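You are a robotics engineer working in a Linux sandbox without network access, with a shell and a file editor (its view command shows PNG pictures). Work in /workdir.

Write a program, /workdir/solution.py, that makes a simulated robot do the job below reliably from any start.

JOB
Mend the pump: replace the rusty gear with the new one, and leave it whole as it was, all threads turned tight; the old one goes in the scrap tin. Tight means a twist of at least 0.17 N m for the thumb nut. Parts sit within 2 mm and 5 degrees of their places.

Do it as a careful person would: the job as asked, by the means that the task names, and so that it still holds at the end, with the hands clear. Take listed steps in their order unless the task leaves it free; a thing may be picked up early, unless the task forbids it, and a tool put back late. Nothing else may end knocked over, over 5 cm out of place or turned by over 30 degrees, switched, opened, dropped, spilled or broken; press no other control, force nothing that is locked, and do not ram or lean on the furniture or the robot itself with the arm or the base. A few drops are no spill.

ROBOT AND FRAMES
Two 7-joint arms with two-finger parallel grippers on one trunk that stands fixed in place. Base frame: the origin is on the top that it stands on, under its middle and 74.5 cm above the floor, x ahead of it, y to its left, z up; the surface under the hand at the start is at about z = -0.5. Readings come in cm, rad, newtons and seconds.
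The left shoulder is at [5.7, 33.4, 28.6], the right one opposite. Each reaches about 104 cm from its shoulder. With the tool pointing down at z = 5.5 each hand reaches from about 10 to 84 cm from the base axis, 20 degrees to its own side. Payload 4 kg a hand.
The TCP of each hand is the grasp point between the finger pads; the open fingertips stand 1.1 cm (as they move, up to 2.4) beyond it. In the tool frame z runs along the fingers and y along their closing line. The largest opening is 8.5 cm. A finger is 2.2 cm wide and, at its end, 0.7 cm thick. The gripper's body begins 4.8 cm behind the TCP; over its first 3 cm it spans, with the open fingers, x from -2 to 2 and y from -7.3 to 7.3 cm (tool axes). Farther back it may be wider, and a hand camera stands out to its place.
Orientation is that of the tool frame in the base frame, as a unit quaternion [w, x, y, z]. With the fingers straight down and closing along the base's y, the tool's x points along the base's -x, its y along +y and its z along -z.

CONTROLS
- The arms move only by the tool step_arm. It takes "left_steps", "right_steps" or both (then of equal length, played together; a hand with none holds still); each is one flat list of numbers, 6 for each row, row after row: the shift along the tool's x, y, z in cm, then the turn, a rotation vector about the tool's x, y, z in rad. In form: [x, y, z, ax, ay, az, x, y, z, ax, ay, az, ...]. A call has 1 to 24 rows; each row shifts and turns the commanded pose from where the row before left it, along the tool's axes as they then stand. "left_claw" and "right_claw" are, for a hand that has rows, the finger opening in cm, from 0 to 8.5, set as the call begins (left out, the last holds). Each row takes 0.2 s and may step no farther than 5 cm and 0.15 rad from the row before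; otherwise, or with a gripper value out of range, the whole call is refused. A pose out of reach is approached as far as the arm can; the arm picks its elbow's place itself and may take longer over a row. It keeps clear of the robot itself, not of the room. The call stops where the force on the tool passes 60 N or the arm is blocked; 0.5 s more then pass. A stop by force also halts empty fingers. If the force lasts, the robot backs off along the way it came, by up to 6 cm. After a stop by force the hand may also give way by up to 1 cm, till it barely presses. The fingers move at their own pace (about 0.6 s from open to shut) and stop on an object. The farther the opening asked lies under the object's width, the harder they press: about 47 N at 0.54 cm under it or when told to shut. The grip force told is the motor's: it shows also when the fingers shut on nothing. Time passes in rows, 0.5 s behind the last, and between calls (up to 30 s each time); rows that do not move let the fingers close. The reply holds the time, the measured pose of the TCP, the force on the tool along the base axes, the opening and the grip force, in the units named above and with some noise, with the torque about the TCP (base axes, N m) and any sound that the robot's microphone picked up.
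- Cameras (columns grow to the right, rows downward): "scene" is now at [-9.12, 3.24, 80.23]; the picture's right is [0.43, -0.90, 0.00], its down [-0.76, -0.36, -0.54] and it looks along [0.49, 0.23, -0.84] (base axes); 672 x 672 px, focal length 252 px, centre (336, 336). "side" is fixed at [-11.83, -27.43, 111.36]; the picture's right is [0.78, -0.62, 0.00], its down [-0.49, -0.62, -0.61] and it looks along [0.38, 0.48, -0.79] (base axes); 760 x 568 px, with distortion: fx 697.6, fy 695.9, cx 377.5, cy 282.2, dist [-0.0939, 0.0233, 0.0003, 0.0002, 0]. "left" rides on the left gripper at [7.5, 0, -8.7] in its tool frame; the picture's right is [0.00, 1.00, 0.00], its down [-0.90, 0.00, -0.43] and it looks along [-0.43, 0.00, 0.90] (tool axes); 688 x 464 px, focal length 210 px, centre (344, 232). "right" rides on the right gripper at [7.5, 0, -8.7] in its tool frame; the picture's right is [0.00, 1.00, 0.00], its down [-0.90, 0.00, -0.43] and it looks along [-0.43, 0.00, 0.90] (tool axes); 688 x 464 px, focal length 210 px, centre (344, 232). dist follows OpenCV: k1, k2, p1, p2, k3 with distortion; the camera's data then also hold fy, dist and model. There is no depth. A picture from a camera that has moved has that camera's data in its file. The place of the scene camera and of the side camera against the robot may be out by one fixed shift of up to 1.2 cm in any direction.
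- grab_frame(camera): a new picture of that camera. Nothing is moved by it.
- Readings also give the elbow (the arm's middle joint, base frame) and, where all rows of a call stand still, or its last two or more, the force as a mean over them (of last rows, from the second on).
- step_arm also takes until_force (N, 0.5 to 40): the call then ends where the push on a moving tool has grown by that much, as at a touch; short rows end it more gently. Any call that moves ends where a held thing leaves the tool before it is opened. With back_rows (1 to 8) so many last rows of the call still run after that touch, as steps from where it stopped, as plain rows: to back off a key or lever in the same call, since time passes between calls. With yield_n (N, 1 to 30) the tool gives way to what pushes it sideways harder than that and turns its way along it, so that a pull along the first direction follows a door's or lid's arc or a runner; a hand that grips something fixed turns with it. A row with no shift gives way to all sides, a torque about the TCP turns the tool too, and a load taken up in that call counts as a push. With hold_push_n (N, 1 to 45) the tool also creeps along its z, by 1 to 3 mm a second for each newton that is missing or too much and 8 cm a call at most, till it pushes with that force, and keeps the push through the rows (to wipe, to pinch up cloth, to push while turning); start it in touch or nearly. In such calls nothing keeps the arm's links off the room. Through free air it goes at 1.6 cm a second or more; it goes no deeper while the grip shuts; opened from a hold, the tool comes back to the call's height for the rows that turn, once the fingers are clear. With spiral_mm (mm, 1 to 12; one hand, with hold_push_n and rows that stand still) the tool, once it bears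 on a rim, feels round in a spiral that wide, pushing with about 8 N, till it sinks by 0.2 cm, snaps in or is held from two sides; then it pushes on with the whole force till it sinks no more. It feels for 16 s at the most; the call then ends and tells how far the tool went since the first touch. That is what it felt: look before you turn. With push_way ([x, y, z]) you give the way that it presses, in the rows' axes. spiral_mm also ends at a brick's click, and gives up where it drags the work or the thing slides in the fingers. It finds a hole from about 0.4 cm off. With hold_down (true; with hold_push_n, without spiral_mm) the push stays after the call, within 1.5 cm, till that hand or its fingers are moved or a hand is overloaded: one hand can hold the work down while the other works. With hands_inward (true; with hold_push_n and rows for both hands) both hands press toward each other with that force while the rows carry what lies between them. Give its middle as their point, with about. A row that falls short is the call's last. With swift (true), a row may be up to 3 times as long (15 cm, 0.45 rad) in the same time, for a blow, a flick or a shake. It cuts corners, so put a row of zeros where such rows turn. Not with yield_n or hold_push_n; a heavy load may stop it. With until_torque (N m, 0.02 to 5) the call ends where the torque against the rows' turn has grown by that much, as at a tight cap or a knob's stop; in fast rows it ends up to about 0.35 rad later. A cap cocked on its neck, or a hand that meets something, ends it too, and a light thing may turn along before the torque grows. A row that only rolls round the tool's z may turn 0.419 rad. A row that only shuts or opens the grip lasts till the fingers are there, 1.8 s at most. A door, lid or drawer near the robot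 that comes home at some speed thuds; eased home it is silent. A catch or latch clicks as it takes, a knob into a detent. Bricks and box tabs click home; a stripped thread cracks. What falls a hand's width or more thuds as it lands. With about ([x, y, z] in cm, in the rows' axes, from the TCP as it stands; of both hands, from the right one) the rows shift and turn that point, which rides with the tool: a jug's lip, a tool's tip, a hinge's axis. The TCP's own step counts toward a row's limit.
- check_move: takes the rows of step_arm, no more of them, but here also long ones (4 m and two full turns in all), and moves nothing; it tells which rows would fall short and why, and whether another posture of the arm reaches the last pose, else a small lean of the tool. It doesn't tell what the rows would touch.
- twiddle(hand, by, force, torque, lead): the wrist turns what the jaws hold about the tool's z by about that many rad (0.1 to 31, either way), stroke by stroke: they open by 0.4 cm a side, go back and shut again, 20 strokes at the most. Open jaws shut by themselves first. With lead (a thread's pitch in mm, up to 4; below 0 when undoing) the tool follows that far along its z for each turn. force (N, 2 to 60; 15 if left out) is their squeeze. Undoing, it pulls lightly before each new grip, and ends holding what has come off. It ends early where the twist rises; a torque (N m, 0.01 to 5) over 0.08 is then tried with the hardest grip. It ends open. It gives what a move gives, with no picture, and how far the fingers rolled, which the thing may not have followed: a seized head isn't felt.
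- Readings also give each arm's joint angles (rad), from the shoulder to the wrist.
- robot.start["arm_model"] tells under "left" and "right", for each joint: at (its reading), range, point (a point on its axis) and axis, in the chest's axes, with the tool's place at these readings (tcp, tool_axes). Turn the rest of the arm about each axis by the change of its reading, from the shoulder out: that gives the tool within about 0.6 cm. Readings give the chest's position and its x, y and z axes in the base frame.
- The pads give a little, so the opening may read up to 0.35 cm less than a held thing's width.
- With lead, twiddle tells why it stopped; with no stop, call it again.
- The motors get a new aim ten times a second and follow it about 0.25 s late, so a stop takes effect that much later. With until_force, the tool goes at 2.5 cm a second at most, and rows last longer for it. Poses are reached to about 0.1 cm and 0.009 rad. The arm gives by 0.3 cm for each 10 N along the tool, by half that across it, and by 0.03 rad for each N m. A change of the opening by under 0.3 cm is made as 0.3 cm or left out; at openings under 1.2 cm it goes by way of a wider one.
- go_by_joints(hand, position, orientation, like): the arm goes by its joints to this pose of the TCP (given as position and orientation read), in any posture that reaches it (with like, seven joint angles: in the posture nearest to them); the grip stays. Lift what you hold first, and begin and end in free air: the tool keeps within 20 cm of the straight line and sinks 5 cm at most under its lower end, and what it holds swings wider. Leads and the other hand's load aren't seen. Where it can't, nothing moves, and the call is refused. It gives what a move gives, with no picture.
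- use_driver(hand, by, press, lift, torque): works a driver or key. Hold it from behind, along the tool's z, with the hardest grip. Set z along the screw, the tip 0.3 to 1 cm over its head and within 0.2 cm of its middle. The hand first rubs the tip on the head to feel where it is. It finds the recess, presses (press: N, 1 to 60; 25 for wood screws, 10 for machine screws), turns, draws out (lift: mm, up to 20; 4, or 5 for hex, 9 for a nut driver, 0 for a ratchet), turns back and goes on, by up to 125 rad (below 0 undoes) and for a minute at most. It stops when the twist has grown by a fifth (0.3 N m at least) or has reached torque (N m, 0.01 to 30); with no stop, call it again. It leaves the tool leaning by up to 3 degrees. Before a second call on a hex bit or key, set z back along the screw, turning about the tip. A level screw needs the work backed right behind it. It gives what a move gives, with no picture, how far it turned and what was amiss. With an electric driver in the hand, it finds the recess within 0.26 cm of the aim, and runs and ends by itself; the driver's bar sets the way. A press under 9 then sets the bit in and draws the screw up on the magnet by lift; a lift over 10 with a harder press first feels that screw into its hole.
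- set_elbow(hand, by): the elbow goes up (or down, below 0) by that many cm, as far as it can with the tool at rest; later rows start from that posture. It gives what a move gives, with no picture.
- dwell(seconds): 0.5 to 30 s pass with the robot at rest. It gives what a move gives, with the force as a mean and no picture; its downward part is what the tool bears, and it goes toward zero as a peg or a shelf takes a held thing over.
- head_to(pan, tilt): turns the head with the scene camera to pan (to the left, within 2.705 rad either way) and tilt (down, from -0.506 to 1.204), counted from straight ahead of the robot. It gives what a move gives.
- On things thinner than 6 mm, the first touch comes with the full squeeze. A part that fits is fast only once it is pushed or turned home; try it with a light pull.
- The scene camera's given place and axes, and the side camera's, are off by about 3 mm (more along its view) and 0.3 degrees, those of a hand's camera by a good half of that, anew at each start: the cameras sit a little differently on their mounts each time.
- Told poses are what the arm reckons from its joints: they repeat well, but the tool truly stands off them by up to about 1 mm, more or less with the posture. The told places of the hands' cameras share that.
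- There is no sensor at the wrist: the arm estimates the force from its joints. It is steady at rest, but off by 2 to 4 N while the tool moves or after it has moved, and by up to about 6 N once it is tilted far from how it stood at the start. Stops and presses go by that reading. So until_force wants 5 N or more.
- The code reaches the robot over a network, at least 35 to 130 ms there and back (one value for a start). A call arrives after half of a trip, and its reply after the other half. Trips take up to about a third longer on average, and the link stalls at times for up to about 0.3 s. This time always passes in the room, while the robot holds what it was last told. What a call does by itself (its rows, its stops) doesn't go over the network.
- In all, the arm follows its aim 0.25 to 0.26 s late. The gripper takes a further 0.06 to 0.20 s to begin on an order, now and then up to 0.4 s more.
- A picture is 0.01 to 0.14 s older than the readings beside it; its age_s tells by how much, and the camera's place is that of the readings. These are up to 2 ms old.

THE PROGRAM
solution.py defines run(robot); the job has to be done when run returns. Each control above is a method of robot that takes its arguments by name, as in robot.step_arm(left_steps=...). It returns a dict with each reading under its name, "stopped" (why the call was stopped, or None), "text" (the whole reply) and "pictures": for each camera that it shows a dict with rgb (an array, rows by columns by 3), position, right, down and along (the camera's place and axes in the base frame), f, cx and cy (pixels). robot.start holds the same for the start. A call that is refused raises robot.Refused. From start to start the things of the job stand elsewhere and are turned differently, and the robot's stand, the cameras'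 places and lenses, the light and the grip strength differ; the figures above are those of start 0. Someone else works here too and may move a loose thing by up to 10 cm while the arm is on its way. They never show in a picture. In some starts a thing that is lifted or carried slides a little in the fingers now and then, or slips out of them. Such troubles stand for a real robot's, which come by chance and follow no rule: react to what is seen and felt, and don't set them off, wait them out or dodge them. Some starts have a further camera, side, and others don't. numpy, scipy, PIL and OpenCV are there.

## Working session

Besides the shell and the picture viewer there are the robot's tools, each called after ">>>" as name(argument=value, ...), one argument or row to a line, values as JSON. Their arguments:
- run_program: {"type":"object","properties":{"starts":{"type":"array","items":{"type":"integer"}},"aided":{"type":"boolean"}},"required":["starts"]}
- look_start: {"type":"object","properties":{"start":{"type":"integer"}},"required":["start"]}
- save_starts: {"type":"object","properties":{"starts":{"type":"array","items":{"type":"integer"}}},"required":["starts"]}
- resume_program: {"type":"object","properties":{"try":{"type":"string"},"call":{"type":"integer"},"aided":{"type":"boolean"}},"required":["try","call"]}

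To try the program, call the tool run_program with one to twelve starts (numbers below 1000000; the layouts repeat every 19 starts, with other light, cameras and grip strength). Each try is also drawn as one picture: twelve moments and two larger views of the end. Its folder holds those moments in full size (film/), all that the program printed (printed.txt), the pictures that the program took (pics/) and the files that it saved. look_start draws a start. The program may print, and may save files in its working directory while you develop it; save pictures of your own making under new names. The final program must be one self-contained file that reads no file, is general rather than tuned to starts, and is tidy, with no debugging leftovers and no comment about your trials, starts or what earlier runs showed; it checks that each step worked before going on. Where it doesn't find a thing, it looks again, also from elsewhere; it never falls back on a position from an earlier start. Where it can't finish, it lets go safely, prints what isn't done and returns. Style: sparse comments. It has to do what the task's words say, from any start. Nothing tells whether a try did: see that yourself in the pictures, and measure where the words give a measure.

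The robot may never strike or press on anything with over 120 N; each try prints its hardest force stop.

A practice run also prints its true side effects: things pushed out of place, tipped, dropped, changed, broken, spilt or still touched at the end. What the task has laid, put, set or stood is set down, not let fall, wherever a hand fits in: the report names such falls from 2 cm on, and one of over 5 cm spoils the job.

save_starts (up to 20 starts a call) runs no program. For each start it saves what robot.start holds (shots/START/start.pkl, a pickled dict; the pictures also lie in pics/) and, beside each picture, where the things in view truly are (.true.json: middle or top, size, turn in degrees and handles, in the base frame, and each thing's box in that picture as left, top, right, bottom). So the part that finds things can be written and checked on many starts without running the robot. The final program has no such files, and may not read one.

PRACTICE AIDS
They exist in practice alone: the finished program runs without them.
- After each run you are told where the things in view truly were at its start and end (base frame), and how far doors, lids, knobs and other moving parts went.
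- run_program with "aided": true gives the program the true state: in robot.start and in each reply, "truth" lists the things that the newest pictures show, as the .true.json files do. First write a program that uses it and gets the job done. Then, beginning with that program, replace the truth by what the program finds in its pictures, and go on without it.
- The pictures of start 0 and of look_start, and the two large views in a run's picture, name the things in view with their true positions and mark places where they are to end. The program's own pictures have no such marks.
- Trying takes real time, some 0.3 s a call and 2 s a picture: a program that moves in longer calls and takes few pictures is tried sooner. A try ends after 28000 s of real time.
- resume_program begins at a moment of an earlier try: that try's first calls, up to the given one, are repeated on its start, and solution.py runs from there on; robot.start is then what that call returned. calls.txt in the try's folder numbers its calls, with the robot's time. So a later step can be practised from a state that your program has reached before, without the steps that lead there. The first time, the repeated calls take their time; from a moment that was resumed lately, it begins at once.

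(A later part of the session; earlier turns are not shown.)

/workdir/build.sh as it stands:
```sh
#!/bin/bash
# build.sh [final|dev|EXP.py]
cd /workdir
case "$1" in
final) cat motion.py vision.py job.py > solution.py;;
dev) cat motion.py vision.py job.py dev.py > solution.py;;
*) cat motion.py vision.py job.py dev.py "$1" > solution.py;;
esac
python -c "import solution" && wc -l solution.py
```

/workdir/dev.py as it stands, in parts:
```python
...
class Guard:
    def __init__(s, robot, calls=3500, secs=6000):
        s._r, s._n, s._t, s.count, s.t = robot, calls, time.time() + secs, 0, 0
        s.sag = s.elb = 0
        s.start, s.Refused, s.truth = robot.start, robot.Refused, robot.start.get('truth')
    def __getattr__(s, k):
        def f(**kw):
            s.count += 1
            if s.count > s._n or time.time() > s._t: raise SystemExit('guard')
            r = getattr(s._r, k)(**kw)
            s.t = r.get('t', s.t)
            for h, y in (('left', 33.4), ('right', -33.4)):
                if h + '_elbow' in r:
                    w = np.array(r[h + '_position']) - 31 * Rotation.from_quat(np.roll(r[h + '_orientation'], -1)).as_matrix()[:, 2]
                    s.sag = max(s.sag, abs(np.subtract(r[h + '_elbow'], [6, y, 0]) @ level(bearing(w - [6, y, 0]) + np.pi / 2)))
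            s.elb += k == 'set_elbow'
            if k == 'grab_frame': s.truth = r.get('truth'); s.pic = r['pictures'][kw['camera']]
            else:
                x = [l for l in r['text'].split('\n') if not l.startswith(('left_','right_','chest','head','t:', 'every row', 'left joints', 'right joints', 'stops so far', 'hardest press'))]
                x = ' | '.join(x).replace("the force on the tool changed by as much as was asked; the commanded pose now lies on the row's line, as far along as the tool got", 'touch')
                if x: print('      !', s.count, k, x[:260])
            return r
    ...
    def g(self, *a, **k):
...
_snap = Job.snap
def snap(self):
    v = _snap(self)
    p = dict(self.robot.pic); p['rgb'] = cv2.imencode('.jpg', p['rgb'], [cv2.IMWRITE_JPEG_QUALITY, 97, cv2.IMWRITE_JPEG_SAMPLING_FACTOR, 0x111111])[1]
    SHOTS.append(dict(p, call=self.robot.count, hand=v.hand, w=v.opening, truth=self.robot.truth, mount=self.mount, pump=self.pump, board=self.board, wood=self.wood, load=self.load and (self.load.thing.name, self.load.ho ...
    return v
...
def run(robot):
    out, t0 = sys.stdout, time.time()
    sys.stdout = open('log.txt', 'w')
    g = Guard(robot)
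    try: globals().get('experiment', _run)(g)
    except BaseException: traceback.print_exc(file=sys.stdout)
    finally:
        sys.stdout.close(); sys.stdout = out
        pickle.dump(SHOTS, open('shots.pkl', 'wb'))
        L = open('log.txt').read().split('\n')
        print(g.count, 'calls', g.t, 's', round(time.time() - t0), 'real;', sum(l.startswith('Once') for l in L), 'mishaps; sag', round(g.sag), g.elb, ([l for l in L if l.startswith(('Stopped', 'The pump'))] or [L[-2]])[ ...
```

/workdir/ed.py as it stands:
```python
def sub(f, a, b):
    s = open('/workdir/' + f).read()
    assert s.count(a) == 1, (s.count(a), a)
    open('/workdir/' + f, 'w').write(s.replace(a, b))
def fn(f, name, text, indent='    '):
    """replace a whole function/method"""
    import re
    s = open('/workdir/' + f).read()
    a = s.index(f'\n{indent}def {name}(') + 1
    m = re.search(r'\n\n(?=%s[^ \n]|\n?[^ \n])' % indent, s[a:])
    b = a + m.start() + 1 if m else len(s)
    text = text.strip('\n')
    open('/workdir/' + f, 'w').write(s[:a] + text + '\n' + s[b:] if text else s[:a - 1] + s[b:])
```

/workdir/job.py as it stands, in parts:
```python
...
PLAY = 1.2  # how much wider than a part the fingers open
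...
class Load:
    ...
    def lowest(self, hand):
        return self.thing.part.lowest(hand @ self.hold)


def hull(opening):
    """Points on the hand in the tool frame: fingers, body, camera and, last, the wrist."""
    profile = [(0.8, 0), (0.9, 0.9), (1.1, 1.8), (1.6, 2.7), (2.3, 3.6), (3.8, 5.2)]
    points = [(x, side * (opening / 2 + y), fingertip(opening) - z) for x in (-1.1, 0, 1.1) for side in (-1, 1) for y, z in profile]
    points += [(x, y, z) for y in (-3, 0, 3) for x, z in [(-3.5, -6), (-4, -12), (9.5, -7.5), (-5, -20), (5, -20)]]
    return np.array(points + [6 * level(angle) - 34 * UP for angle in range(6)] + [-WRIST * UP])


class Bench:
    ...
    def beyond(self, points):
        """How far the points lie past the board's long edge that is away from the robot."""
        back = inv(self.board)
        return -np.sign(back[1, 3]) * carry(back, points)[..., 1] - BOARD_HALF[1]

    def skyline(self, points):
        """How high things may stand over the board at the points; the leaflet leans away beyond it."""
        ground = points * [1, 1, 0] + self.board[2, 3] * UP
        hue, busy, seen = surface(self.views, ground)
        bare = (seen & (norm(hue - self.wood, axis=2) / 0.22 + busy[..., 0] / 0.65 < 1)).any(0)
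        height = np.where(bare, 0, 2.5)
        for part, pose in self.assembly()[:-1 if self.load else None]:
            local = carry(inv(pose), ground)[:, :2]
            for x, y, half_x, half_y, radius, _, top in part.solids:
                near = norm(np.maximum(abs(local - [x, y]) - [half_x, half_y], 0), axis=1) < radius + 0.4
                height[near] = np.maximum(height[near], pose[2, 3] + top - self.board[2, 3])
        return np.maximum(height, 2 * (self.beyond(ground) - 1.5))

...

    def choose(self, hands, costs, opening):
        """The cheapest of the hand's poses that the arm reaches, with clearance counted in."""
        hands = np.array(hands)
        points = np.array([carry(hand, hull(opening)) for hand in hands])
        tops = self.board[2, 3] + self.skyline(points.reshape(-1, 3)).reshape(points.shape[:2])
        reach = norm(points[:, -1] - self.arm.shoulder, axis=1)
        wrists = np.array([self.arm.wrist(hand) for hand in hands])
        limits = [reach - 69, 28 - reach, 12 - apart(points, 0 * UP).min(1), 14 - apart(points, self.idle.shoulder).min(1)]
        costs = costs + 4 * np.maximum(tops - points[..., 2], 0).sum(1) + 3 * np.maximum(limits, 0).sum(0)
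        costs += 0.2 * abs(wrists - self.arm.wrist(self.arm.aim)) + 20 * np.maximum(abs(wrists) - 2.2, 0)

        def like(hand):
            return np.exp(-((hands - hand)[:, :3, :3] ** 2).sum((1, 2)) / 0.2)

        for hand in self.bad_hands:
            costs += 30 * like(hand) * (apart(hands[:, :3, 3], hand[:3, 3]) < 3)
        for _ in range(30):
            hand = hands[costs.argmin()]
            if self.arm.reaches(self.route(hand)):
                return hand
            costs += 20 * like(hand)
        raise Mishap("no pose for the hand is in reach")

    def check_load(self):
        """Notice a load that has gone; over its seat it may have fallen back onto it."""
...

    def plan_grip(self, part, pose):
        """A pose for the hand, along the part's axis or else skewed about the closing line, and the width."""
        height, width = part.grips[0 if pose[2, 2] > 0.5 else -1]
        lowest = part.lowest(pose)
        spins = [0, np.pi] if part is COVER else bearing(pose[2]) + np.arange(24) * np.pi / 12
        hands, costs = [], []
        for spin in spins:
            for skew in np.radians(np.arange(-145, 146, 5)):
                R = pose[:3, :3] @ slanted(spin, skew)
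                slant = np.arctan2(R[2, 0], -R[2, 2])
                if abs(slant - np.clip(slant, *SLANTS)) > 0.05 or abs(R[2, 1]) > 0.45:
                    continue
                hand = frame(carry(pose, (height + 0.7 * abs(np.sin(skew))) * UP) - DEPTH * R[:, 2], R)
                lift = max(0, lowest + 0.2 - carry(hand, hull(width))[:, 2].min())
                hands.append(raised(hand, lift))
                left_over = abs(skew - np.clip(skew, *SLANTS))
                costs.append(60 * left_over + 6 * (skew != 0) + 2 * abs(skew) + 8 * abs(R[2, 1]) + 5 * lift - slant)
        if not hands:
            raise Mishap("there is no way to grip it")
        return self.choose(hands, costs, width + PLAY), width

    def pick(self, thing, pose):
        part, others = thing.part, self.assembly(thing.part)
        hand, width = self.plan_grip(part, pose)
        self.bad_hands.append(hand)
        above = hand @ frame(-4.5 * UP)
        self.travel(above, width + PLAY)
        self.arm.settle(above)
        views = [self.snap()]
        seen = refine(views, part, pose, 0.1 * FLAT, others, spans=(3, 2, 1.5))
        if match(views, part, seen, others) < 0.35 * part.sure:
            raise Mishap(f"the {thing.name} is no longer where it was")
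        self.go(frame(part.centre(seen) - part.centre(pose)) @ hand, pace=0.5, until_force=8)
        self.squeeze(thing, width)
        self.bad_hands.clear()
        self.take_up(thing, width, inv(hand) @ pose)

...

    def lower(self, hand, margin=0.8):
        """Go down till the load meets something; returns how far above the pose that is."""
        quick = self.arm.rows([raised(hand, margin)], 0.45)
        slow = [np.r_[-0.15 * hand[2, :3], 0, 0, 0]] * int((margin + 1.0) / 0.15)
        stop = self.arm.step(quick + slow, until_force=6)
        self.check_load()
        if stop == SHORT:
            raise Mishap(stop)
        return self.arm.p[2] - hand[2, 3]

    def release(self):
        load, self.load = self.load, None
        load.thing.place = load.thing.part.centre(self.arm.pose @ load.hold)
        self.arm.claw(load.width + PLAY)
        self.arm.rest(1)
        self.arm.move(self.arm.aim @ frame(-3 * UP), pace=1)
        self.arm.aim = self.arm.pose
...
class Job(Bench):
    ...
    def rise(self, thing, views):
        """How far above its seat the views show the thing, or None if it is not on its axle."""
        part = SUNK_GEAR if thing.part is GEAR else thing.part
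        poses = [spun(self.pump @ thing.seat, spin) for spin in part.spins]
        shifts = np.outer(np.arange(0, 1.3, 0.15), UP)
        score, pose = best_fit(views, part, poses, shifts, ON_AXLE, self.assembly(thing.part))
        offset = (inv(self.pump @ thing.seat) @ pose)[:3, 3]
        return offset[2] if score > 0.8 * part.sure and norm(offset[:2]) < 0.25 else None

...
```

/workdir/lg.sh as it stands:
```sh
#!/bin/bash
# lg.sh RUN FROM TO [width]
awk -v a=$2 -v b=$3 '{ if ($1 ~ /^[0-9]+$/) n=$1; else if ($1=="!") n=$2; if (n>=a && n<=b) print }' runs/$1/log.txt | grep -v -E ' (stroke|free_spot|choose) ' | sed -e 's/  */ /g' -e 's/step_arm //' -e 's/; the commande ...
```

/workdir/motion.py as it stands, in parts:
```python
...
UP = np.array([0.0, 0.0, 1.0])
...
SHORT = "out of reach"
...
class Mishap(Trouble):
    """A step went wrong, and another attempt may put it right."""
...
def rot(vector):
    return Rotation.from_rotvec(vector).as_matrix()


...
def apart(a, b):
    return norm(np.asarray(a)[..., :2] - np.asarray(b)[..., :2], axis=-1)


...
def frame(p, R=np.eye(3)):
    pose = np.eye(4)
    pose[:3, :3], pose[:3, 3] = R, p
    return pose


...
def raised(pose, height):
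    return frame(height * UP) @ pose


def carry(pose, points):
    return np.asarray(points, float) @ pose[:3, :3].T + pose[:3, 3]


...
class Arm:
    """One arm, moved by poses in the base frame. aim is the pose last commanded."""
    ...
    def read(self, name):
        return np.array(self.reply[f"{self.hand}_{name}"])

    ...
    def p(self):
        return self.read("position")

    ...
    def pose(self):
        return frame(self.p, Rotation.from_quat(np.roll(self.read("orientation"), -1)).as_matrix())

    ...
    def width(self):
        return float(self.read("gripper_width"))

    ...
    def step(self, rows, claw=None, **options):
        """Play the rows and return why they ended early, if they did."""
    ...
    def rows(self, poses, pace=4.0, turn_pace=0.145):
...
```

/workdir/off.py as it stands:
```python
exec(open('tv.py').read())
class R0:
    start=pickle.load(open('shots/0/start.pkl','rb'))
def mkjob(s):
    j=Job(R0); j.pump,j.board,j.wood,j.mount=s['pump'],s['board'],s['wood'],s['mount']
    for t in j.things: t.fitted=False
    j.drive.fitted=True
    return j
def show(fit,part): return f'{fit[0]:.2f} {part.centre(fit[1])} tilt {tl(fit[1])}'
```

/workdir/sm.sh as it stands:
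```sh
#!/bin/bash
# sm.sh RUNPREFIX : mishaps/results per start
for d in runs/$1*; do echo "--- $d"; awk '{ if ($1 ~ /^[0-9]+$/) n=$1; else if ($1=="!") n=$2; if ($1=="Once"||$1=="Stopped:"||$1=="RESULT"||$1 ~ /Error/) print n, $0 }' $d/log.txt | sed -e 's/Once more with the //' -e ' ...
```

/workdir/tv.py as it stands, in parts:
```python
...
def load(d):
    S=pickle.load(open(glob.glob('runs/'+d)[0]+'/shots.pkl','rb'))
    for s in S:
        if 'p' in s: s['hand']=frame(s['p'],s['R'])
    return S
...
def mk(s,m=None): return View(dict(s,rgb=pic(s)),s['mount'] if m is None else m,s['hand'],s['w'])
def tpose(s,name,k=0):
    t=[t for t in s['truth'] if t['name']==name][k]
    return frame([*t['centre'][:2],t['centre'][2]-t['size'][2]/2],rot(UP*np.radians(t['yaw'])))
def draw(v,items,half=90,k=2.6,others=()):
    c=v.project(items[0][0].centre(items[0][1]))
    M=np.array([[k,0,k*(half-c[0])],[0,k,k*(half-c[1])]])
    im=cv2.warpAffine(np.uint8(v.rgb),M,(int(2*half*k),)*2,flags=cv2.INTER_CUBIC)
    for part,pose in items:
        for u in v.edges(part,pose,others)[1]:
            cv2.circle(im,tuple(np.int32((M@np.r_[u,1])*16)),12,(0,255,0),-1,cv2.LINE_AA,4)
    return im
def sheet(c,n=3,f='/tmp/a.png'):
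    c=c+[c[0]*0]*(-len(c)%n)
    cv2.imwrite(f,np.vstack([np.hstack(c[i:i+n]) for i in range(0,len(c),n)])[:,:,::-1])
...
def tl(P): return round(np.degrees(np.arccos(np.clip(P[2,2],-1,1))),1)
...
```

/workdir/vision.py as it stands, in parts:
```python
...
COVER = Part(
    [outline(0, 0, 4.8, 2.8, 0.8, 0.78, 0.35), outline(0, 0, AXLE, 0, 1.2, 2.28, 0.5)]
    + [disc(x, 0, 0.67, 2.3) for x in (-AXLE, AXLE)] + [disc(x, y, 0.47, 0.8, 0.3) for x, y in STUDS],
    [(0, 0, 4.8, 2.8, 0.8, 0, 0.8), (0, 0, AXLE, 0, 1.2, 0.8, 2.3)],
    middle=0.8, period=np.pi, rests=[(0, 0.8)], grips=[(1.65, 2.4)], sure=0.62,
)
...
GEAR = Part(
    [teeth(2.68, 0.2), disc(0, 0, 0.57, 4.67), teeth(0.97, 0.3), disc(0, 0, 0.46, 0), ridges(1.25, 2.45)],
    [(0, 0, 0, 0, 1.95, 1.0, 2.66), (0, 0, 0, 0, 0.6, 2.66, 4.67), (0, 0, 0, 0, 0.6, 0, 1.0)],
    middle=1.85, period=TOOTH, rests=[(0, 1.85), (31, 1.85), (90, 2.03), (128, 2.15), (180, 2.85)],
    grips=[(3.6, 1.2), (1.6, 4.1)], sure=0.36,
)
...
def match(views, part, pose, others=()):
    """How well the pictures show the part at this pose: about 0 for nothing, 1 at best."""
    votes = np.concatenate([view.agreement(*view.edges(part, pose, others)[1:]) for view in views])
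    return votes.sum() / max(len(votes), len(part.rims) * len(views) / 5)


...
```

```bash
cd /workdir && ./sm.sh 018 100; ./lg.sh 018_start13 640 760
```

```text
--- runs/018_start0
261x thumb nut: the thumb nut slipped out.
8x 702 cover: the cover needs a fresh grip.
987x Stopped: too many mishaps with the cover. Not done: refit the cover, refit and tighten nut 1, re
--- runs/018_start13
8x 653 cover: the cover needs a fresh grip.
938x Stopped: too many mishaps with the cover. Not done: refit the cover, refit and tighten nut 1, re
--- runs/018_start17
2x 635 new gear: the new gear needs a fresh grip.
8x 773 cover: the cover needs a fresh grip.
1040x Stopped: too many mishaps with the cover. Not done: refit the cover, refit and tighten nut 1, r
--- runs/018_start2
479x thumb nut: the thumb nut slipped out.
568x rusty gear: the rusty gear is no longer where it was.
677x new gear: the new gear needs a fresh grip.
8x 769 cover: the cover needs a fresh grip.
1043x Stopped: too many mishaps with the cover. Not done: refit the cover, refit and tighten nut 1, r
--- runs/018_start21
683x new gear: the new gear needs a fresh grip.
756x cover: the cover is no longer where it was.
7x 815 cover: the cover needs a fresh grip.
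1053x Stopped: too many mishaps with the cover. Not done: refit the cover, refit and tighten nut 1, r
--- runs/018_start26
628x new gear: the new gear needs a fresh grip.
8x 721 cover: the cover needs a fresh grip.
999x Stopped: too many mishaps with the cover. Not done: refit the cover, refit and tighten nut 1, re
--- runs/018_start29
8x 714 cover: the cover needs a fresh grip.
996x Stopped: too many mishaps with the cover. Not done: refit the cover, refit and tighten nut 1, re
--- runs/018_start4
177x thumb nut: the thumb nut slipped out.
561x rusty gear: the rusty gear slipped out.
8x 721 cover: the cover needs a fresh grip.
1023x Stopped: too many mishaps with the cover. Not done: refit the cover, refit and tighten nut 1, r
--- runs/018_start5
6x 678 cover: the cover needs a fresh grip.
888x cover: the cover is no longer where it was.
947x cover: the cover needs a fresh grip.
947x Stopped: too many mishaps with the cover. Not done: refit the cover, refit and tighten nut 1, re
--- runs/018_start7
626x new gear: the new gear slipped out.
658x new gear: the new gear needs a fresh grip.
8x 755 cover: the cover needs a fresh grip.
1034x Stopped: too many mishaps with the cover. Not done: refit the cover, refit and tighten nut 1, r
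--- runs/018_start8
630x new gear: the new gear needs a fresh grip.
8x 722 cover: the cover needs a fresh grip.
1004x Stopped: too many mishaps with the cover. Not done: refit the cover, refit and tighten nut 1, r
--- runs/018_start9
8x 668 cover: the cover needs a fresh grip.
943x Stopped: too many mishaps with the cover. Not done: refit the cover, refit and tighten nut 1, re
643 t1003 take_up -> None hold <[-1.35 0. 3.41] yaw 180.0 tilt 140.0> slid False
 true [([37.6, 8.2, 2.0], -85.0, 0)]
645 t1003 check_hold [] -> V hold <[-1.35 0. 3.41] yaw 180.0 tilt 140.0> slid False
 ! 650 stopped in row 11 (right hand): touch
650 t1014 lower -> -0.05 d [0.23 0.05] z 3.43 F [ 0.6 -1.1 -2.3] Tz 0.27 w 2.39 j [ 0.79 -1.84 3.06]
 ! 653 right hand out of reach, approached as far as the arm can: row 2 (row 2: joint 4, 7 at its end (1 is at the shoulder); short by 0.8 cm and 0.0 rad)
Once more with the cover: the cover needs a fresh grip.
 ! 654 set_elbow right hand out of reach, approached as far as the arm can: row 1
671 t1041 recognise [cover [V V V] [26.3 -1.04 1.58] [0]] -> [0.88 <[26.31 -0.99 0.81] yaw 95.6 tilt 0.0>] 
671 t1041 find -> <[26.31 -0.99 0.81] yaw 95.6 tilt 0.0> 
 true [([26.3, -1.0, 2.0], -84.0, 0)]
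689 t1068 take_up -> None hold <[ 1.18 -0. 3.48] yaw 180.0 tilt 145.0> slid False
 true [([26.3, -1.0, 2.0], -84.0, 0)]
691 t1068 check_hold [] -> V hold <[ 1.18 -0. 3.48] yaw 180.0 tilt 145.0> slid False
 ! 696 stopped in row 12 (right hand): touch
696 t1079 lower -> -0.10 d [ 0.06 -0. ] z 3.43 F [ 0.6 -1.7 -0.4] Tz -0.04 w 2.39 j [0.01 0.33 0.47]
Once more with the cover: the cover needs a fresh grip.
712 t1099 recognise [cover [V V V] [37.92 1.51 1.53] [0]] -> [0.88 <[37.94 1.57 0.81] yaw 95.2 tilt 0.0>] 
712 t1099 find -> <[37.94 1.57 0.81] yaw 95.2 tilt 0.0> 
 true [([38.0, 1.6, 2.0], -85.0, 0)]
729 t1125 take_up -> None hold <[-1.35 -0. 3.41] yaw 180.0 tilt 140.0> slid False
 true [([38.0, 1.6, 2.0], -85.0, 0)]
731 t1126 check_hold [] -> V hold <[-1.35 -0. 3.41] yaw 180.0 tilt 140.0> slid False
 ! 736 stopped in row 11 (right hand): touch
736 t1136 lower -> -0.05 d [-0.01 0.06] z 6.16 F [ 0.4 -1.9 -1.8] Tz 0.25 w 2.39 j [-0.2 -0.44 1.15]
Once more with the cover: the cover needs a fresh grip.
752 t1156 recognise [cover [V V V] [21.15 -4.99 4.08] [0]] -> [0.89 <[21.17 -5.5 0.82] yaw 95.3 tilt 0.0>] 
752 t1156 find -> <[21.17 -5.5 0.82] yaw 95.3 tilt 0.0> 
 true [([21.2, -5.5, 2.0], -85.0, 0)]
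```

```bash
cd /workdir && for d in runs/018*; do echo -n "${d#runs/018_}: "; grep -E "take_up" $d/log.txt | head -10 | sed -E 's/.*tilt ([0-9.]+).*/\1/' | tr '\n' ' '; echo; done; grep -h -E "leant|lean" runs/018*/log.txt runs/018*/printed.txt | cut -c1-200 | sort | uniq -c | sort -rn | head -5; ./lg.sh 018_start2 545 600; ./lg.sh 018_start8 590 680
```

```text
start0: 180.0 180.0 180.0 180.0 180.0 180.0 180.0 180.0 140.0 145.0 
start13: 180.0 180.0 180.0 180.0 180.0 180.0 180.0 140.0 145.0 140.0 
start17: 180.0 180.0 180.0 180.0 180.0 180.0 155.0 180.0 180.0 140.0 
start2: 180.0 180.0 180.0 180.0 180.0 180.0 155.0 180.0 140.0 145.0 
start21: 180.0 180.0 180.0 180.0 180.0 180.0 180.0 180.0 140.0 145.0 
start26: 180.0 180.0 180.0 180.0 180.0 180.0 170.0 180.0 140.0 140.0 
start29: 180.0 180.0 180.0 180.0 180.0 180.0 180.0 140.0 140.0 140.0 
start4: 180.0 120.0 180.0 180.0 180.0 180.0 180.0 180.0 180.0 140.0 
start5: 180.0 180.0 180.0 180.0 180.0 180.0 180.0 145.0 145.0 145.0 
start7: 180.0 180.0 180.0 180.0 180.0 180.0 170.0 180.0 140.0 140.0 
start8: 180.0 180.0 180.0 180.0 180.0 180.0 180.0 180.0 145.0 145.0 
start9: 180.0 180.0 180.0 180.0 180.0 180.0 180.0 140.0 135.0 140.0 
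545 t875 check_hold [] -> V hold <[0. 0. 3.45] yaw 180.0 tilt 180.0> slid False
 ! 551 stopped in row 6 (right hand): touch
551 t884 lower -> 0.66 d [ 0.04 -0.06] z 4.11 F [-1.2 1.1 -1.8] Tz -0.09 w 2.41 j [-0.23 0.24 0.74]
554 t888 bring [cover put_aside] -> None 
== [rusty gear scrap]
567 t903 track -> True <[28.5 23.28 1.17] yaw -77.6 tilt 0.0>
567 t903 rise -> -0.21 
 true [([28.8, 21.5, 4.0], -63.0, 0)]
567 t903 meshing [[V V V]] -> <[1.8 0. 0.5] yaw -14.8 tilt 0.0> 
Once more with the rusty gear: the rusty gear is no longer where it was.
586 t922 track -> True <[28.5 23.27 1.17] yaw -77.7 tilt 0.0>
586 t922 rise -> -0.19 
 true [([28.8, 21.5, 4.0], -63.0, 0)]
586 t922 meshing [[V V V]] -> <[1.8 0. 0.5] yaw -14.8 tilt 0.0> 
598 t935 take_up -> None hold <[-0. -0. 5.4] yaw -117.7 tilt 180.0> slid False
 true [([28.8, 21.4, 4.1], -63.0, 0)]
592 t942 candidates -> [[ 24.07 -13.63 2.82] [-0.96 2.93 2.82] [22.27 9.73 2.82]] 
603 t956 recognise [new gear [V V V] [ 24.07 -13.63 2.82] [0]] -> [0.58 <[ 23.97 -13.6 0.99] yaw 21.0 tilt 0.0>] 
603 t956 find -> <[ 23.97 -13.6 0.99] yaw 21.0 tilt 0.0> 
 true [([24.0, -13.6, 3.3], -69.0, 0)]
615 t973 take_up -> None hold <[-0. 0. 5.4] yaw 140.2 tilt 180.0> slid False
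 true [([24.0, -13.6, 3.3], -69.0, 0)]
623 t982 check_hold [] -> V hold <[ 0.37 -0. 5.38] yaw 140.0 tilt 173.4> slid True
625 t983 check_hold [] -> V hold <[ 0.37 -0. 5.38] yaw 140.0 tilt 173.4> slid True
 ! 630 stopped in row 10 (right hand): touch
630 t993 lower -> 0.03 d [-0.07 0.06] z 5.41 F [-0.6 1.5 0.9] Tz 0.24 w 1.2 j [0.01 0.01 0.08]
Once more with the new gear: the new gear needs a fresh grip.
646 t1012 recognise [new gear [V V V] [34.76 -9.22 2.84] [0]] -> [0.55 <[34.37 -9.59 0.93] yaw 24.3 tilt 0.0>] 
646 t1012 find -> <[34.37 -9.59 0.93] yaw 24.3 tilt 0.0> 
 true [([34.4, -9.6, 3.3], 174.0, 0)]
659 t1030 take_up -> None hold <[0. 0. 5.4] yaw -105.3 tilt 180.0> slid False
 true [([34.4, -9.6, 3.3], 175.0, 0)]
668 t1041 check_hold [] -> V hold <[0. 0. 5.4] yaw -105.3 tilt 180.0> slid False
668 t1041 track -> True <[33.06 7.23 0.97] yaw -125.4 tilt 0.0>
 ! 672 stopped in row 3 (right hand): touch
672 t1050 lower -> -0.07 d [ 0.03 -0.02] z 5.83 F [ 0.2 -0.1 0.1] Tz 0.17 w 1.2 j [-0. 0.01 -0.03]
```

```bash
cd /workdir && cat > /tmp/q.py <<'E'
exec(open('off.py').read())
c=[]
for run,a,b,name,part in [('018_start2',567,600,'rusty gear',GEAR),('018_start21',740,760,'pump cover',COVER),('018_start5',870,890,'pump cover',COVER)]:
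    for s in load(run):
        if a<=s['call']<=b: print(run,s['call'],s['by'])
        if a<=s['call']<=b and s['by'][-1]=='pick':
            v=mk(s); P=tpose(s,name); print(match([v],part,P), s['hand'][:3,3], P[:3,3]); c.append(draw(v,[(part,P)],120,2))
sheet(c)
E
python /tmp/q.py; grep -n -B3 -A3 "no longer" runs/018_start21/log.txt runs/018_start2/log.txt | cut -c1-220
```

```text
018_start2 567 ['take', 'view_pump', 'circle']
018_start2 575 ['bring', 'take', 'pick']
0.30396852 [28.94 21.52 11.33] [28.8  21.5   1.65]
018_start2 578 ['take', 'view_pump', 'circle']
018_start2 582 ['take', 'view_pump', 'circle']
018_start2 586 ['take', 'view_pump', 'circle']
018_start2 593 ['bring', 'take', 'pick']
0.39078343 [28.84 21.5  11.36] [28.8  21.5   1.65]
018_start2 597 ['take', 'pick', 'take_up']
018_start21 740 ['fit_gear', 'view_pump', 'circle']
018_start21 744 ['fit_gear', 'view_pump', 'circle']
018_start21 747 ['sightings', 'inspect', 'circle']
018_start21 751 ['sightings', 'inspect', 'circle']
018_start21 755 ['sightings', 'inspect', 'circle']
018_start5 879 ['sightings', 'inspect', 'circle']
018_start5 884 ['sightings', 'inspect', 'circle']
018_start5 887 ['sightings', 'inspect', 'circle']
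runs/018_start21/log.txt-169-755 t1163 find  -> <[36.14  0.81  1.13] yaw 102.3 tilt 0.0> 
runs/018_start21/log.txt-170-        true [([36.1, 0.8, 2.3], -78.0, 0)]
runs/018_start21/log.txt-171-756 t1163 choose  -> <[36.38 -0.32  4.61] yaw 102.3 tilt 140.0> 
runs/018_start21/log.txt:172:Once more with the cover: the cover is no longer where it was.
runs/018_start21/log.txt-173-781 t1197 recognise [cover [V V V] [36.14  0.81  1.93] [0]] -> [0.28 <[39.03 -0.85  1.22] yaw 13.5 tilt 6.0>] 
runs/018_start21/log.txt-174-781 t1197 recognise [cover [V V V] [36.14  0.81  1.93] [-1.50 -0.75 0.75]] -> [0.28 <[39.03 -0.85  1.23] yaw 13.4 tilt 5.9>] 
runs/018_start21/log.txt-175-781 t1197 candidates  -> [[40.44 -1.52  1.99] [43.64 -7.99  1.99] [47.82  9.28  1.99]] 
--
runs/018_start2/log.txt-123-        true [([28.8, 21.5, 4.0], -63.0, 0)]
runs/018_start2/log.txt-124-567 t903 meshing [[V V V]] -> <[1.8 0.  0.5] yaw -14.8 tilt 0.0> 
runs/018_start2/log.txt-125-568 t903 choose  -> <[28.88 21.52  6.86] yaw -49.6 tilt 180.0> 
runs/018_start2/log.txt:126:Once more with the rusty gear: the rusty gear is no longer where it was.
runs/018_start2/log.txt-127-586 t922 track  -> True <[28.5  23.27  1.17] yaw -77.7 tilt 0.0>
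runs/018_start2/log.txt-128-586 t922 rise  -> -0.19 
runs/018_start2/log.txt-129-        true [([28.8, 21.5, 4.0], -63.0, 0)]
```

View /tmp/a.png

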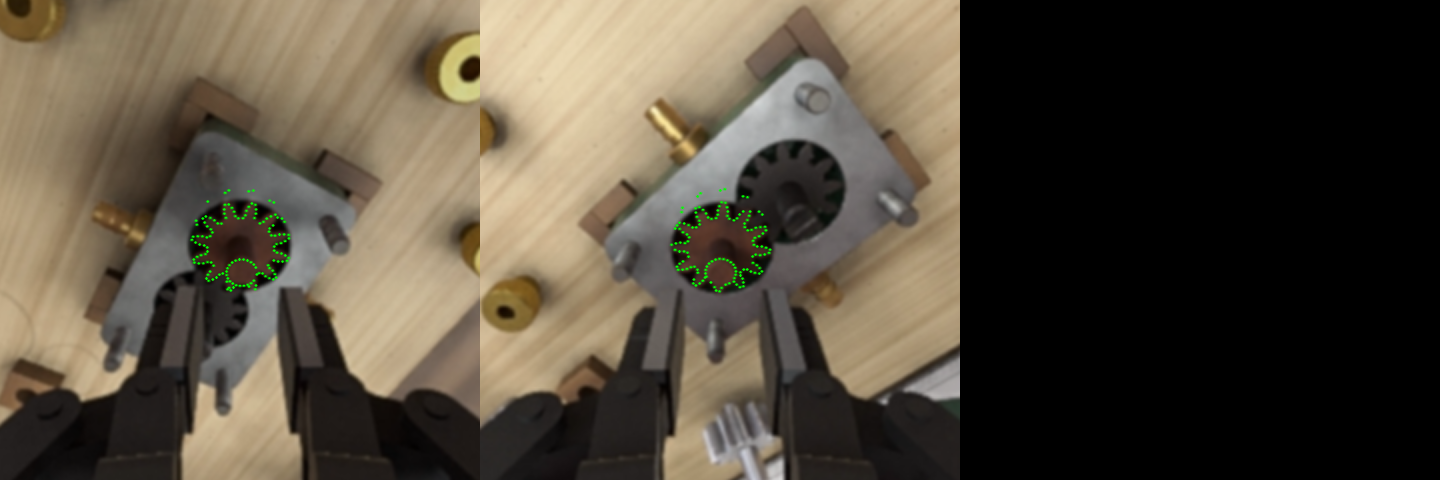

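```bash
cd /workdir && ./lg.sh 018_start21 781 812; ./lg.sh 018_start5 888 935;  ./lg.sh 018_start4 170 250; ./lg.sh 018_start7 615 700; ./lg.sh 018_start17 600 735
```

```text
781 t1197 recognise [cover [V V V] [36.14 0.81 1.93] [0]] -> [0.28 <[39.03 -0.85 1.22] yaw 13.5 tilt 6.0>] 
781 t1197 recognise [cover [V V V] [36.14 0.81 1.93] [-1.50 -0.75 0.75]] -> [0.28 <[39.03 -0.85 1.23] yaw 13.4 tilt 5.9>] 
781 t1197 candidates -> [[40.44 -1.52 1.99] [43.64 -7.99 1.99] [47.82 9.28 1.99]] 
793 t1220 recognise [cover [V V V] [40.44 -1.52 1.99] [0]] -> [0.85 <[41.34 -2.32 1.14] yaw 102.7 tilt 0.0>] 
793 t1220 find -> <[41.34 -2.32 1.14] yaw 102.7 tilt 0.0> 
 true [([41.3, -2.3, 2.3], -77.0, 0)]
807 t1240 take_up -> None hold <[-1.35 0. 3.41] yaw 180.0 tilt 140.0> slid False
 true [([41.3, -2.3, 2.3], -77.0, 0)]
809 t1241 check_hold [] -> V hold <[-1.35 0. 3.41] yaw 180.0 tilt 140.0> slid False
Once more with the cover: the cover is no longer where it was.
912 t1337 recognise [cover [V V V] [12.54 3.32 1.48] [0]] -> [0.20 <[12.22 5.21 0.25] yaw 101.2 tilt 6.0>] 
912 t1337 recognise [cover [V V V] [12.54 3.32 1.48] [-1.50 -0.75 0.75]] -> [0.20 <[12.45 5.5 0.75] yaw 98.1 tilt 0.0>] 
912 t1337 candidates -> [[13.58 -1.38 1.48] [14.32 -8.6 1.48] [-7.05 1.84 1.48]] 
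924 t1358 recognise [cover [V V V] [13.58 -1.38 1.48] [0]] -> [0.86 <[13.59 -3.4 0.68] yaw 96.7 tilt 0.0>] 
924 t1358 find -> <[13.59 -3.4 0.68] yaw 96.7 tilt 0.0> 
 true [([13.6, -3.4, 1.8], -83.0, 0)]
172 t277 take_up -> None hold <[0. 0. 3.6] yaw 0.0 tilt 180.0> slid False
 true [([35.5, -15.0, 6.6], -48.0, 0), ([38.5, -10.8, 6.5], -11.0, 0), ([42.7, -20.3, 7.1], -148.0, 0), ([45.8, -16.1, 6.4], 155.0, 0)]
174 t278 check_hold [] -> V hold <[0. 0. 3.6] yaw 0.0 tilt 180.0> slid False
 ! 177 stopped in row 7 (right hand): the held thing left the tool
Once more with the thumb nut: the thumb nut slipped out.
190 t300 recognise [thumb nut [V V V] [ 38.56 -26.44 12.44] [0]] -> [0.57 <[ 38.93 -25.09 1.9 ] yaw -0.8 tilt 71.4>] 
190 t300 find -> <[ 38.93 -25.09 1.9 ] yaw -0.8 tilt 71.4> 
 true [([35.5, -15.0, 6.6], -48.0, 0), ([38.5, -10.8, 6.5], -11.0, 0), ([37.9, -25.3, 2.3], 170.0, 69), ([45.8, -16.1, 6.4], 155.0, 0)]
207 t322 take_up -> None hold <[-2.08 0. 3. ] yaw -145.4 tilt 120.0> slid False
 true [([35.5, -15.0, 6.6], -48.0, 0), ([38.5, -10.8, 6.5], -11.0, 0), ([37.8, -25.2, 2.3], 166.0, 70), ([45.8, -16.1, 6.4], 155.0, 0)]
209 t322 check_hold [] -> V hold <[-2.08 0. 3. ] yaw -145.4 tilt 120.0> slid False
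 ! 218 stopped in row 10 (right hand): touch
218 t339 lower -> 0.13 d [0.03 0.03] z 3.44 F [0.8 1.3 1.4] Tz 0.26 w 2.39 j [ 0.55 0.14 -2.43]
221 t342 bring [thumb nut put_aside] -> None 
== [thumb nut put_aside]
234 t357 track -> True <[ 40.62 -15.63 1.15] yaw -36.1 tilt 0.0>
234 t357 rise -> 0.14 
 true [([35.5, -15.0, 6.6], -48.0, 0), ([38.5, -10.8, 6.5], -11.0, 0), ([45.4, -32.7, 2.4], -145.0, 0), ([45.8, -16.1, 6.4], 155.0, 0)]
 ! 626 stopped in row 7 (right hand): the held thing left the tool
Once more with the new gear: the new gear slipped out.
639 t994 recognise [new gear [V V V] [66.43 2.59 9.05] [0]] -> [0.65 <[66.41 2.88 0.59] yaw 5.8 tilt 0.0>] 
639 t994 find -> <[66.41 2.88 0.59] yaw 5.8 tilt 0.0> 
 true [([66.4, 2.8, 2.9], 96.0, 0)]
650 t1009 take_up -> None hold <[-0.65 -0. 5.47] yaw -32.4 tilt 170.0> slid False
 true [([66.4, 2.8, 2.9], 96.0, 1)]
652 t1010 check_hold [] -> V hold <[-0.65 -0. 5.47] yaw -32.4 tilt 170.0> slid False
 ! 658 stopped in row 6 (right hand): touch
658 t1021 lower -> 0.53 d [0.03 0.05] z 6.02 F [-0.3 1.3 0.4] Tz -0.05 w 1.16 j [ 0.33 -0. -1.01]
Once more with the new gear: the new gear needs a fresh grip.
674 t1039 recognise [new gear [V V V] [ 33.94 -12.13 2.96] [0]] -> [0.62 <[ 33.89 -12.14 0.5 ] yaw 18.3 tilt 0.0>] 
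674 t1039 find -> <[ 33.89 -12.14 0.5 ] yaw 18.3 tilt 0.0> 
 true [([33.9, -12.2, 2.9], 108.0, 0)]
688 t1056 take_up -> None hold <[ 0. -0. 5.4] yaw 138.4 tilt 180.0> slid False
 true [([33.9, -12.2, 2.9], 108.0, 0)]
699 t1070 check_hold [] -> V hold <[ 0. -0. 5.4] yaw 138.4 tilt 180.0> slid False
699 t1070 track -> True <[49.97 -4.74 0.58] yaw -12.6 tilt 0.0>
603 t966 candidates -> [[19.85 -7.66 2.57] [20.46 9.63 2.57] [9.82 2.19 2.57]] 
614 t979 recognise [new gear [V V V] [19.85 -7.66 2.57] [0]] -> [0.55 <[21.03 -7.03 0.88] yaw 6.1 tilt 27.4>] 
614 t979 find -> <[21.03 -7.03 0.88] yaw 6.1 tilt 27.4> 
 true [([19.9, -7.3, 3.0], 70.0, 30)]
628 t1000 take_up -> None hold <[ 1.65 -0. 5.33] yaw 4.9 tilt 155.0> slid False
 true [([19.9, -7.2, 3.0], 70.0, 30)]
630 t1001 check_hold [] -> V hold <[ 1.65 -0. 5.33] yaw 4.9 tilt 155.0> slid False
 ! 635 stopped in row 10 (right hand): touch
635 t1011 lower -> -0.03 d [0.07 0.05] z 5.50 F [1.3 0.2 2.8] Tz -0.02 w 1.17 j [-0.01 -0.05 -0.08]
Once more with the new gear: the new gear needs a fresh grip.
651 t1031 recognise [new gear [V V V] [ 29.07 -13.8 2.54] [0]] -> [0.59 <[ 29.17 -13.75 0.64] yaw -4.2 tilt 0.0>] 
651 t1031 find -> <[ 29.17 -13.75 0.64] yaw -4.2 tilt 0.0> 
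 true [([29.1, -13.7, 3.0], 86.0, 0)]
664 t1048 take_up -> None hold <[0. 0. 5.4] yaw 162.6 tilt 180.0> slid False
 true [([29.1, -13.8, 3.0], 86.0, 1)]
674 t1060 check_hold [] -> V hold <[ 0.4 -0.01 5.38] yaw 161.7 tilt 173.1> slid True
676 t1061 check_hold [] -> V hold <[ 0.4 -0.01 5.38] yaw 161.7 tilt 173.1> slid True
 ! 681 stopped in row 11 (right hand): touch
681 t1070 lower -> -0.01 d [ 0.01 -0.05] z 5.38 F [0.8 0.3 1.5] Tz 0.12 w 1.21 j [-0.18 0.13 -0.23]
Once more with the new gear: the new gear needs a fresh grip.
697 t1089 recognise [new gear [V V V] [19.85 -0.6 2.56] [0]] -> [0.56 <[19.62 -0.98 0.67] yaw 17.0 tilt 0.0>] 
697 t1089 find -> <[19.62 -0.98 0.67] yaw 17.0 tilt 0.0> 
 true [([19.6, -1.0, 3.0], -13.0, 0)]
712 t1110 take_up -> None hold <[0. 0. 5.4] yaw 105.6 tilt 180.0> slid False
 true [([19.5, -1.1, 3.0], -13.0, 1)]
719 t1119 check_hold [] -> V hold <[0. 0. 5.4] yaw 105.6 tilt 180.0> slid False
719 t1119 track -> True <[31.37 6.39 0.72] yaw -129.2 tilt 0.0>
 ! 724 stopped in row 24 (right hand): touch
724 t1129 lower -> -0.07 d [0.04 0.06] z 5.83 F [0.7 0.7 2.8] Tz 0.16 w 1.21 j [ 0.08 -0.07 -0.04]
```

```bash
cd /workdir && grep -h -B1 -E " lower " runs/018*/log.txt | grep -v '^--' | paste - - | awk '{for(i=1;i<=NF;i++) if($i=="->") g=$(i+1); if (g>0.2||g<-0.25) print}' | sed -e 's/  */ /g' | cut -c1-190 | head -50; grep -h -c " lower " runs/018*/log.txt | paste -s; grep -h " coax " runs/018*/log.txt | cut -c1-100
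```

```text
 ! 579 step_arm stopped in row 19 (right hand): touch	579 t905 lower -> 0.21 d [0.07 0.03] z 5.40 F [ 0.5 -2. 0.6] Tz -0.02 w 1.2 j [-0.29 -0.07 0.78]
 ! 551 step_arm stopped in row 6 (right hand): touch	551 t884 lower -> 0.66 d [ 0.04 -0.06] z 4.11 F [-1.2 1.1 -1.8] Tz -0.09 w 2.41 j [-0.23 0.24 0.74]
 ! 666 step_arm stopped in row 16 (right hand): touch	666 t1042 lower -> 1.59 d [ 0.05 -0. ] z 7.49 F [-1.3 -0.1 -0.5] Tz 0.01 w 1.19 j [ 0.08 -0.07 0.67]
 ! 833 step_arm stopped in row 9 (left hand): touch	833 t1291 lower -> 0.32 d [0.09 0.04] z 3.80 F [ 0.4 -0.5 -0.7] Tz 0.1 w 2.41 j [-0.32 -0.34 2.64]
 ! 604 step_arm stopped in row 17 (right hand): touch	604 t934 lower -> 0.34 d [ 0.04 -0.05] z 5.89 F [ 1.9 1.1 -0.8] Tz 0.23 w 1.2 j [-0.45 0.44 1.6 ]
 ! 671 step_arm stopped in row 23 (right hand): touch	671 t1017 lower -> 0.26 d [-0.01 0.02] z 6.16 F [ 0.1 0.8 -0.3] Tz 0.09 w 1.16 j [ 0.29 -0.26 -1.03]
 ! 40 step_arm stopped in row 15 (left hand): touch	40 t56 lower -> -0.36 d [-0.04 -0.05] z 7.54 F [0.7 0.1 2.8] Tz 0.16 w 0.0 j [-0.14 0.12 0.16]
 ! 514 step_arm stopped in row 8 (left hand): touch	514 t824 lower -> 0.35 d [ 0.03 -0.02] z 3.80 F [ 0.5 0.9 -0.7] Tz 0.31 w 2.4 j [-0.12 0.17 -0.07]
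 ! 870 step_arm stopped in row 7 (left hand): touch	870 t1281 lower -> 0.47 d [-0.13 -0.06] z 4.00 F [ 0.7 0.3 -0.8] Tz 0.38 w 2.4 j [ 0.1 -0.03 0.1 ]
 ! 658 step_arm stopped in row 6 (right hand): touch	658 t1021 lower -> 0.53 d [0.03 0.05] z 6.02 F [-0.3 1.3 0.4] Tz -0.05 w 1.16 j [ 0.33 -0. -1.01]
 ! 704 step_arm stopped in row 13 (right hand): touch	704 t1078 lower -> 1.80 d [-0.02 0.06] z 7.70 F [-1.6 1. 0.5] Tz 0.05 w 1.19 j [ 0.17 -0.15 -0.59]
16	16	18	17	17	17	16	16	15	17	17	16
668 t1049 coax  -> 0.70 d [-0.1   0.27] z 6.60 F [1.  1.1 0.6] Tz 0.13 w 1.19 j [ 0.07 -0.06  0.65]
706 t1090 coax  -> 0.00 d [ 0.02 -0.14] z 5.90 F [ 0.4  0.6 -1. ] Tz 0.05 w 1.19 j [ 0.15 -0.15 -0.5
```

```bash
cd /workdir && python - <<'E'
from ed import *
fn('job.py','lower','''
    def lower(self, hand, margin=0.8):
        """Go down till the load meets something; returns how far above the pose that is."""
        quick, gap = self.arm.rows([raised(hand, margin)], 0.45), np.inf
        for _ in range(4):
            slow = [np.r_[-0.15 * hand[2, :3], 0, 0, 0]] * int(((margin if quick else gap) + 1.0) / 0.15)
            stop = self.arm.step(quick + slow, until_force=6)
            self.check_load()
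            if stop == SHORT:
                raise Mishap(stop)
            quick, before, gap = [], gap, self.arm.p[2] - hand[2, 3]
            # An early touch counts only when it is felt twice.
            if gap < 0.2 or before - gap < 0.15:
                break
        return gap
''')
sub('job.py','''    def skyline(self, points):
        """How high things may stand over the board at the points; the leaflet leans away beyond it."""''','''    def skyline(self, points, target=None):
        """How high things other than the target may stand at the points; the leaflet leans away past the board."""''')
sub('job.py','''        height = np.where(bare, 0, 2.5)
''','''        if target and target.place is not None:
            bare |= apart(ground, target.place) < target.part.half[0] + 1.2
        height = np.where(bare, 0, 2.5)
''')
sub('job.py',"def choose(self, hands, costs, opening):","def choose(self, hands, costs, opening, target=None):")
sub('job.py',"self.skyline(points.reshape(-1, 3)).reshape(points.shape[:2])","self.skyline(points.reshape(-1, 3), target).reshape(points.shape[:2])")
sub('job.py','''    def plan_grip(self, part, pose):
        """A pose for the hand, along the part's axis or else skewed about the closing line, and the width."""
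''','''    def plan_grip(self, thing, pose):
        """A pose for the hand, along the thing's axis or else skewed about the closing line, and the width."""
        part = thing.part
''')
sub('job.py',"return self.choose(hands, costs, width + PLAY), width","return self.choose(hands, costs, width + PLAY, thing), width")
sub('job.py',"hand, width = self.plan_grip(part, pose)","hand, width = self.plan_grip(thing, pose)")
sub('job.py',"costs.append(60 * left_over + 6 * (skew != 0) + 2","costs.append(60 * left_over + askew * (skew != 0) + 2")
sub('job.py',"        lowest = part.lowest(pose)\n","        lowest, askew = part.lowest(pose), 35 if pose[2, 2] > 0.99 else 6\n")
sub('job.py',"        if match(views, part, seen, others) < 0.35 * part.sure:","        if not thing.fitted and match(views, part, seen, others) < 0.35 * part.sure:")
sub('job.py',"return offset[2] if score","return max(offset[2], 0) if score")
E
cat > pg.py <<'E'
exec(open('off.py').read())
Arm.reaches=lambda s,p: True
for d in sorted(glob.glob('runs/015_start2[256]')+glob.glob('runs/018_start1*')):
    S=load(d[5:]); i=0; out=[]
    while i<len(S):
        if S[i]['by'][-2:]==['inspect','circle'] and i+3<len(S) and S[i+3]['by'][-1]=='pick':
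            s=S[i+3]; j=mkjob(s); j.views=[mk(x) for x in S[i:i+3]]
            j.arm,j.idle=sorted((j.arm,j.idle),key=lambda arm: abs(apart(arm.shoulder,j.pump[:3,3])-47)); j.arm.aim=S[i+2]['hand']
            t=min([t for t in s['truth'] if 'centre' in t],key=lambda t:apart(t['centre'],s['hand'][:3,3])+9*(t['name'] in('pump body','pump board')))
            th={'pump cover':j.cover,'thumb nut':j.nuts[0]}.get(t['name'],j.new); th.place=np.array(t['centre'])
            if t['tilt']<5:
                P=frame([*t['centre'][:2],j.board[2,3]],rot(UP*np.radians(t['yaw'])))
                h,w=j.plan_grip(th,P); pts=carry(h,hull(w+PLAY)); pen=np.maximum(j.board[2,3]+j.skyline(pts,th)-pts[:,2],0).sum()
                out.append(f"{t['name'][-5:]} {180-tl(h):.0f}/{pen:.1f}")
            i+=3
        i+=1
    print(d,out)
E
python pg.py
```

```text
runs/015_start22 []
runs/015_start25 []
runs/015_start26 []
runs/018_start13 [' gear 0/0.0', 'cover 0/0.0', 'cover 0/0.0', 'cover 0/0.0', 'cover 0/0.0', 'cover 0/0.0', 'cover 0/0.0', 'cover 0/0.0', 'cover 0/0.0']
runs/018_start17 [' gear 0/0.0', ' gear 0/0.0', 'cover 0/0.0', 'cover 0/0.0', 'cover 0/0.0', 'cover 0/0.0', 'cover 0/0.0', 'cover 0/0.0', 'cover 0/0.0', 'cover 0/0.0']
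```

```bash
cd /workdir && sed -i "s/S\[i\]\['by'\]\[-2:\]==\['inspect','circle'\]/S[i]['by'][-1]=='circle' and S[i]['by'][1]!='view_pump'/; s/+glob.glob('runs\/018_start1\*')//" pg.py && python pg.py; grep -c set_elbow runs/018*/calls.txt | paste -s; grep -h "out of reach" runs/018*/log.txt | sed -E 's/.*(step_arm|set_elbow)/\1/; s/row [0-9]+//g; s/short by.*//' | cut -c1-140 | sort | uniq -c | sort -rn | head -20
```

```text
runs/015_start22 [' gear 0/0.0', 'cover 0/0.0', 'b nut 0/0.0', 'b nut 0/0.0', 'b nut 0/0.0', 'b nut 0/0.0']
runs/015_start25 [' gear 0/0.0', 'cover 0/0.0', 'b nut 0/0.0', 'b nut 0/0.0', 'b nut 0/0.0', 'b nut 0/0.0']
runs/015_start26 [' gear 0/0.0', ' gear 0/0.0', 'cover 0/0.0', 'b nut 0/0.0', 'b nut 0/0.0', 'b nut 0/0.0', 'b nut 0/0.0']
runs/018_start0/calls.txt:16	runs/018_start13/calls.txt:19	runs/018_start17/calls.txt:8	runs/018_start2/calls.txt:14	runs/018_start21/calls.txt:23	runs/018_start26/calls.txt:23	runs/018_start29/calls.txt:15	runs/018_start4/calls.txt:50	runs/018_start5/calls.txt:7	runs/018_start7/calls.txt:20	runs/018_start8/calls.txt:7	runs/018_start9/calls.txt:18
      9 set_elbow right hand out of reach, approached as far as the arm can: 
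      1 step_arm right hand out of reach, approached as far as the arm can:  (: joint 4, 7 at its end (1 is at the shoulder); 
```

```bash
cd /workdir && python - <<'E'
from ed import *
sub('dev.py',"s.sag = s.elb = 0","s.sag = s.elb = 0; s.job = None; s.far = (-99, 0)")
sub('dev.py',"            s.elb += k == 'set_elbow'","                    if s.job and s.job.board is not None: s.far = max(s.far, (round(s.job.beyond(r[h + '_elbow'])), s.count))\n            s.elb += k == 'set_elbow'")
sub('dev.py',"    v = _snap(self)\n","    v = _snap(self); self.robot.job = self\n")
sub('dev.py',"round(g.sag), g.elb,","round(g.sag), g.elb, g.far,")
E
./build.sh dev
```

```text
1359 solution.py
```

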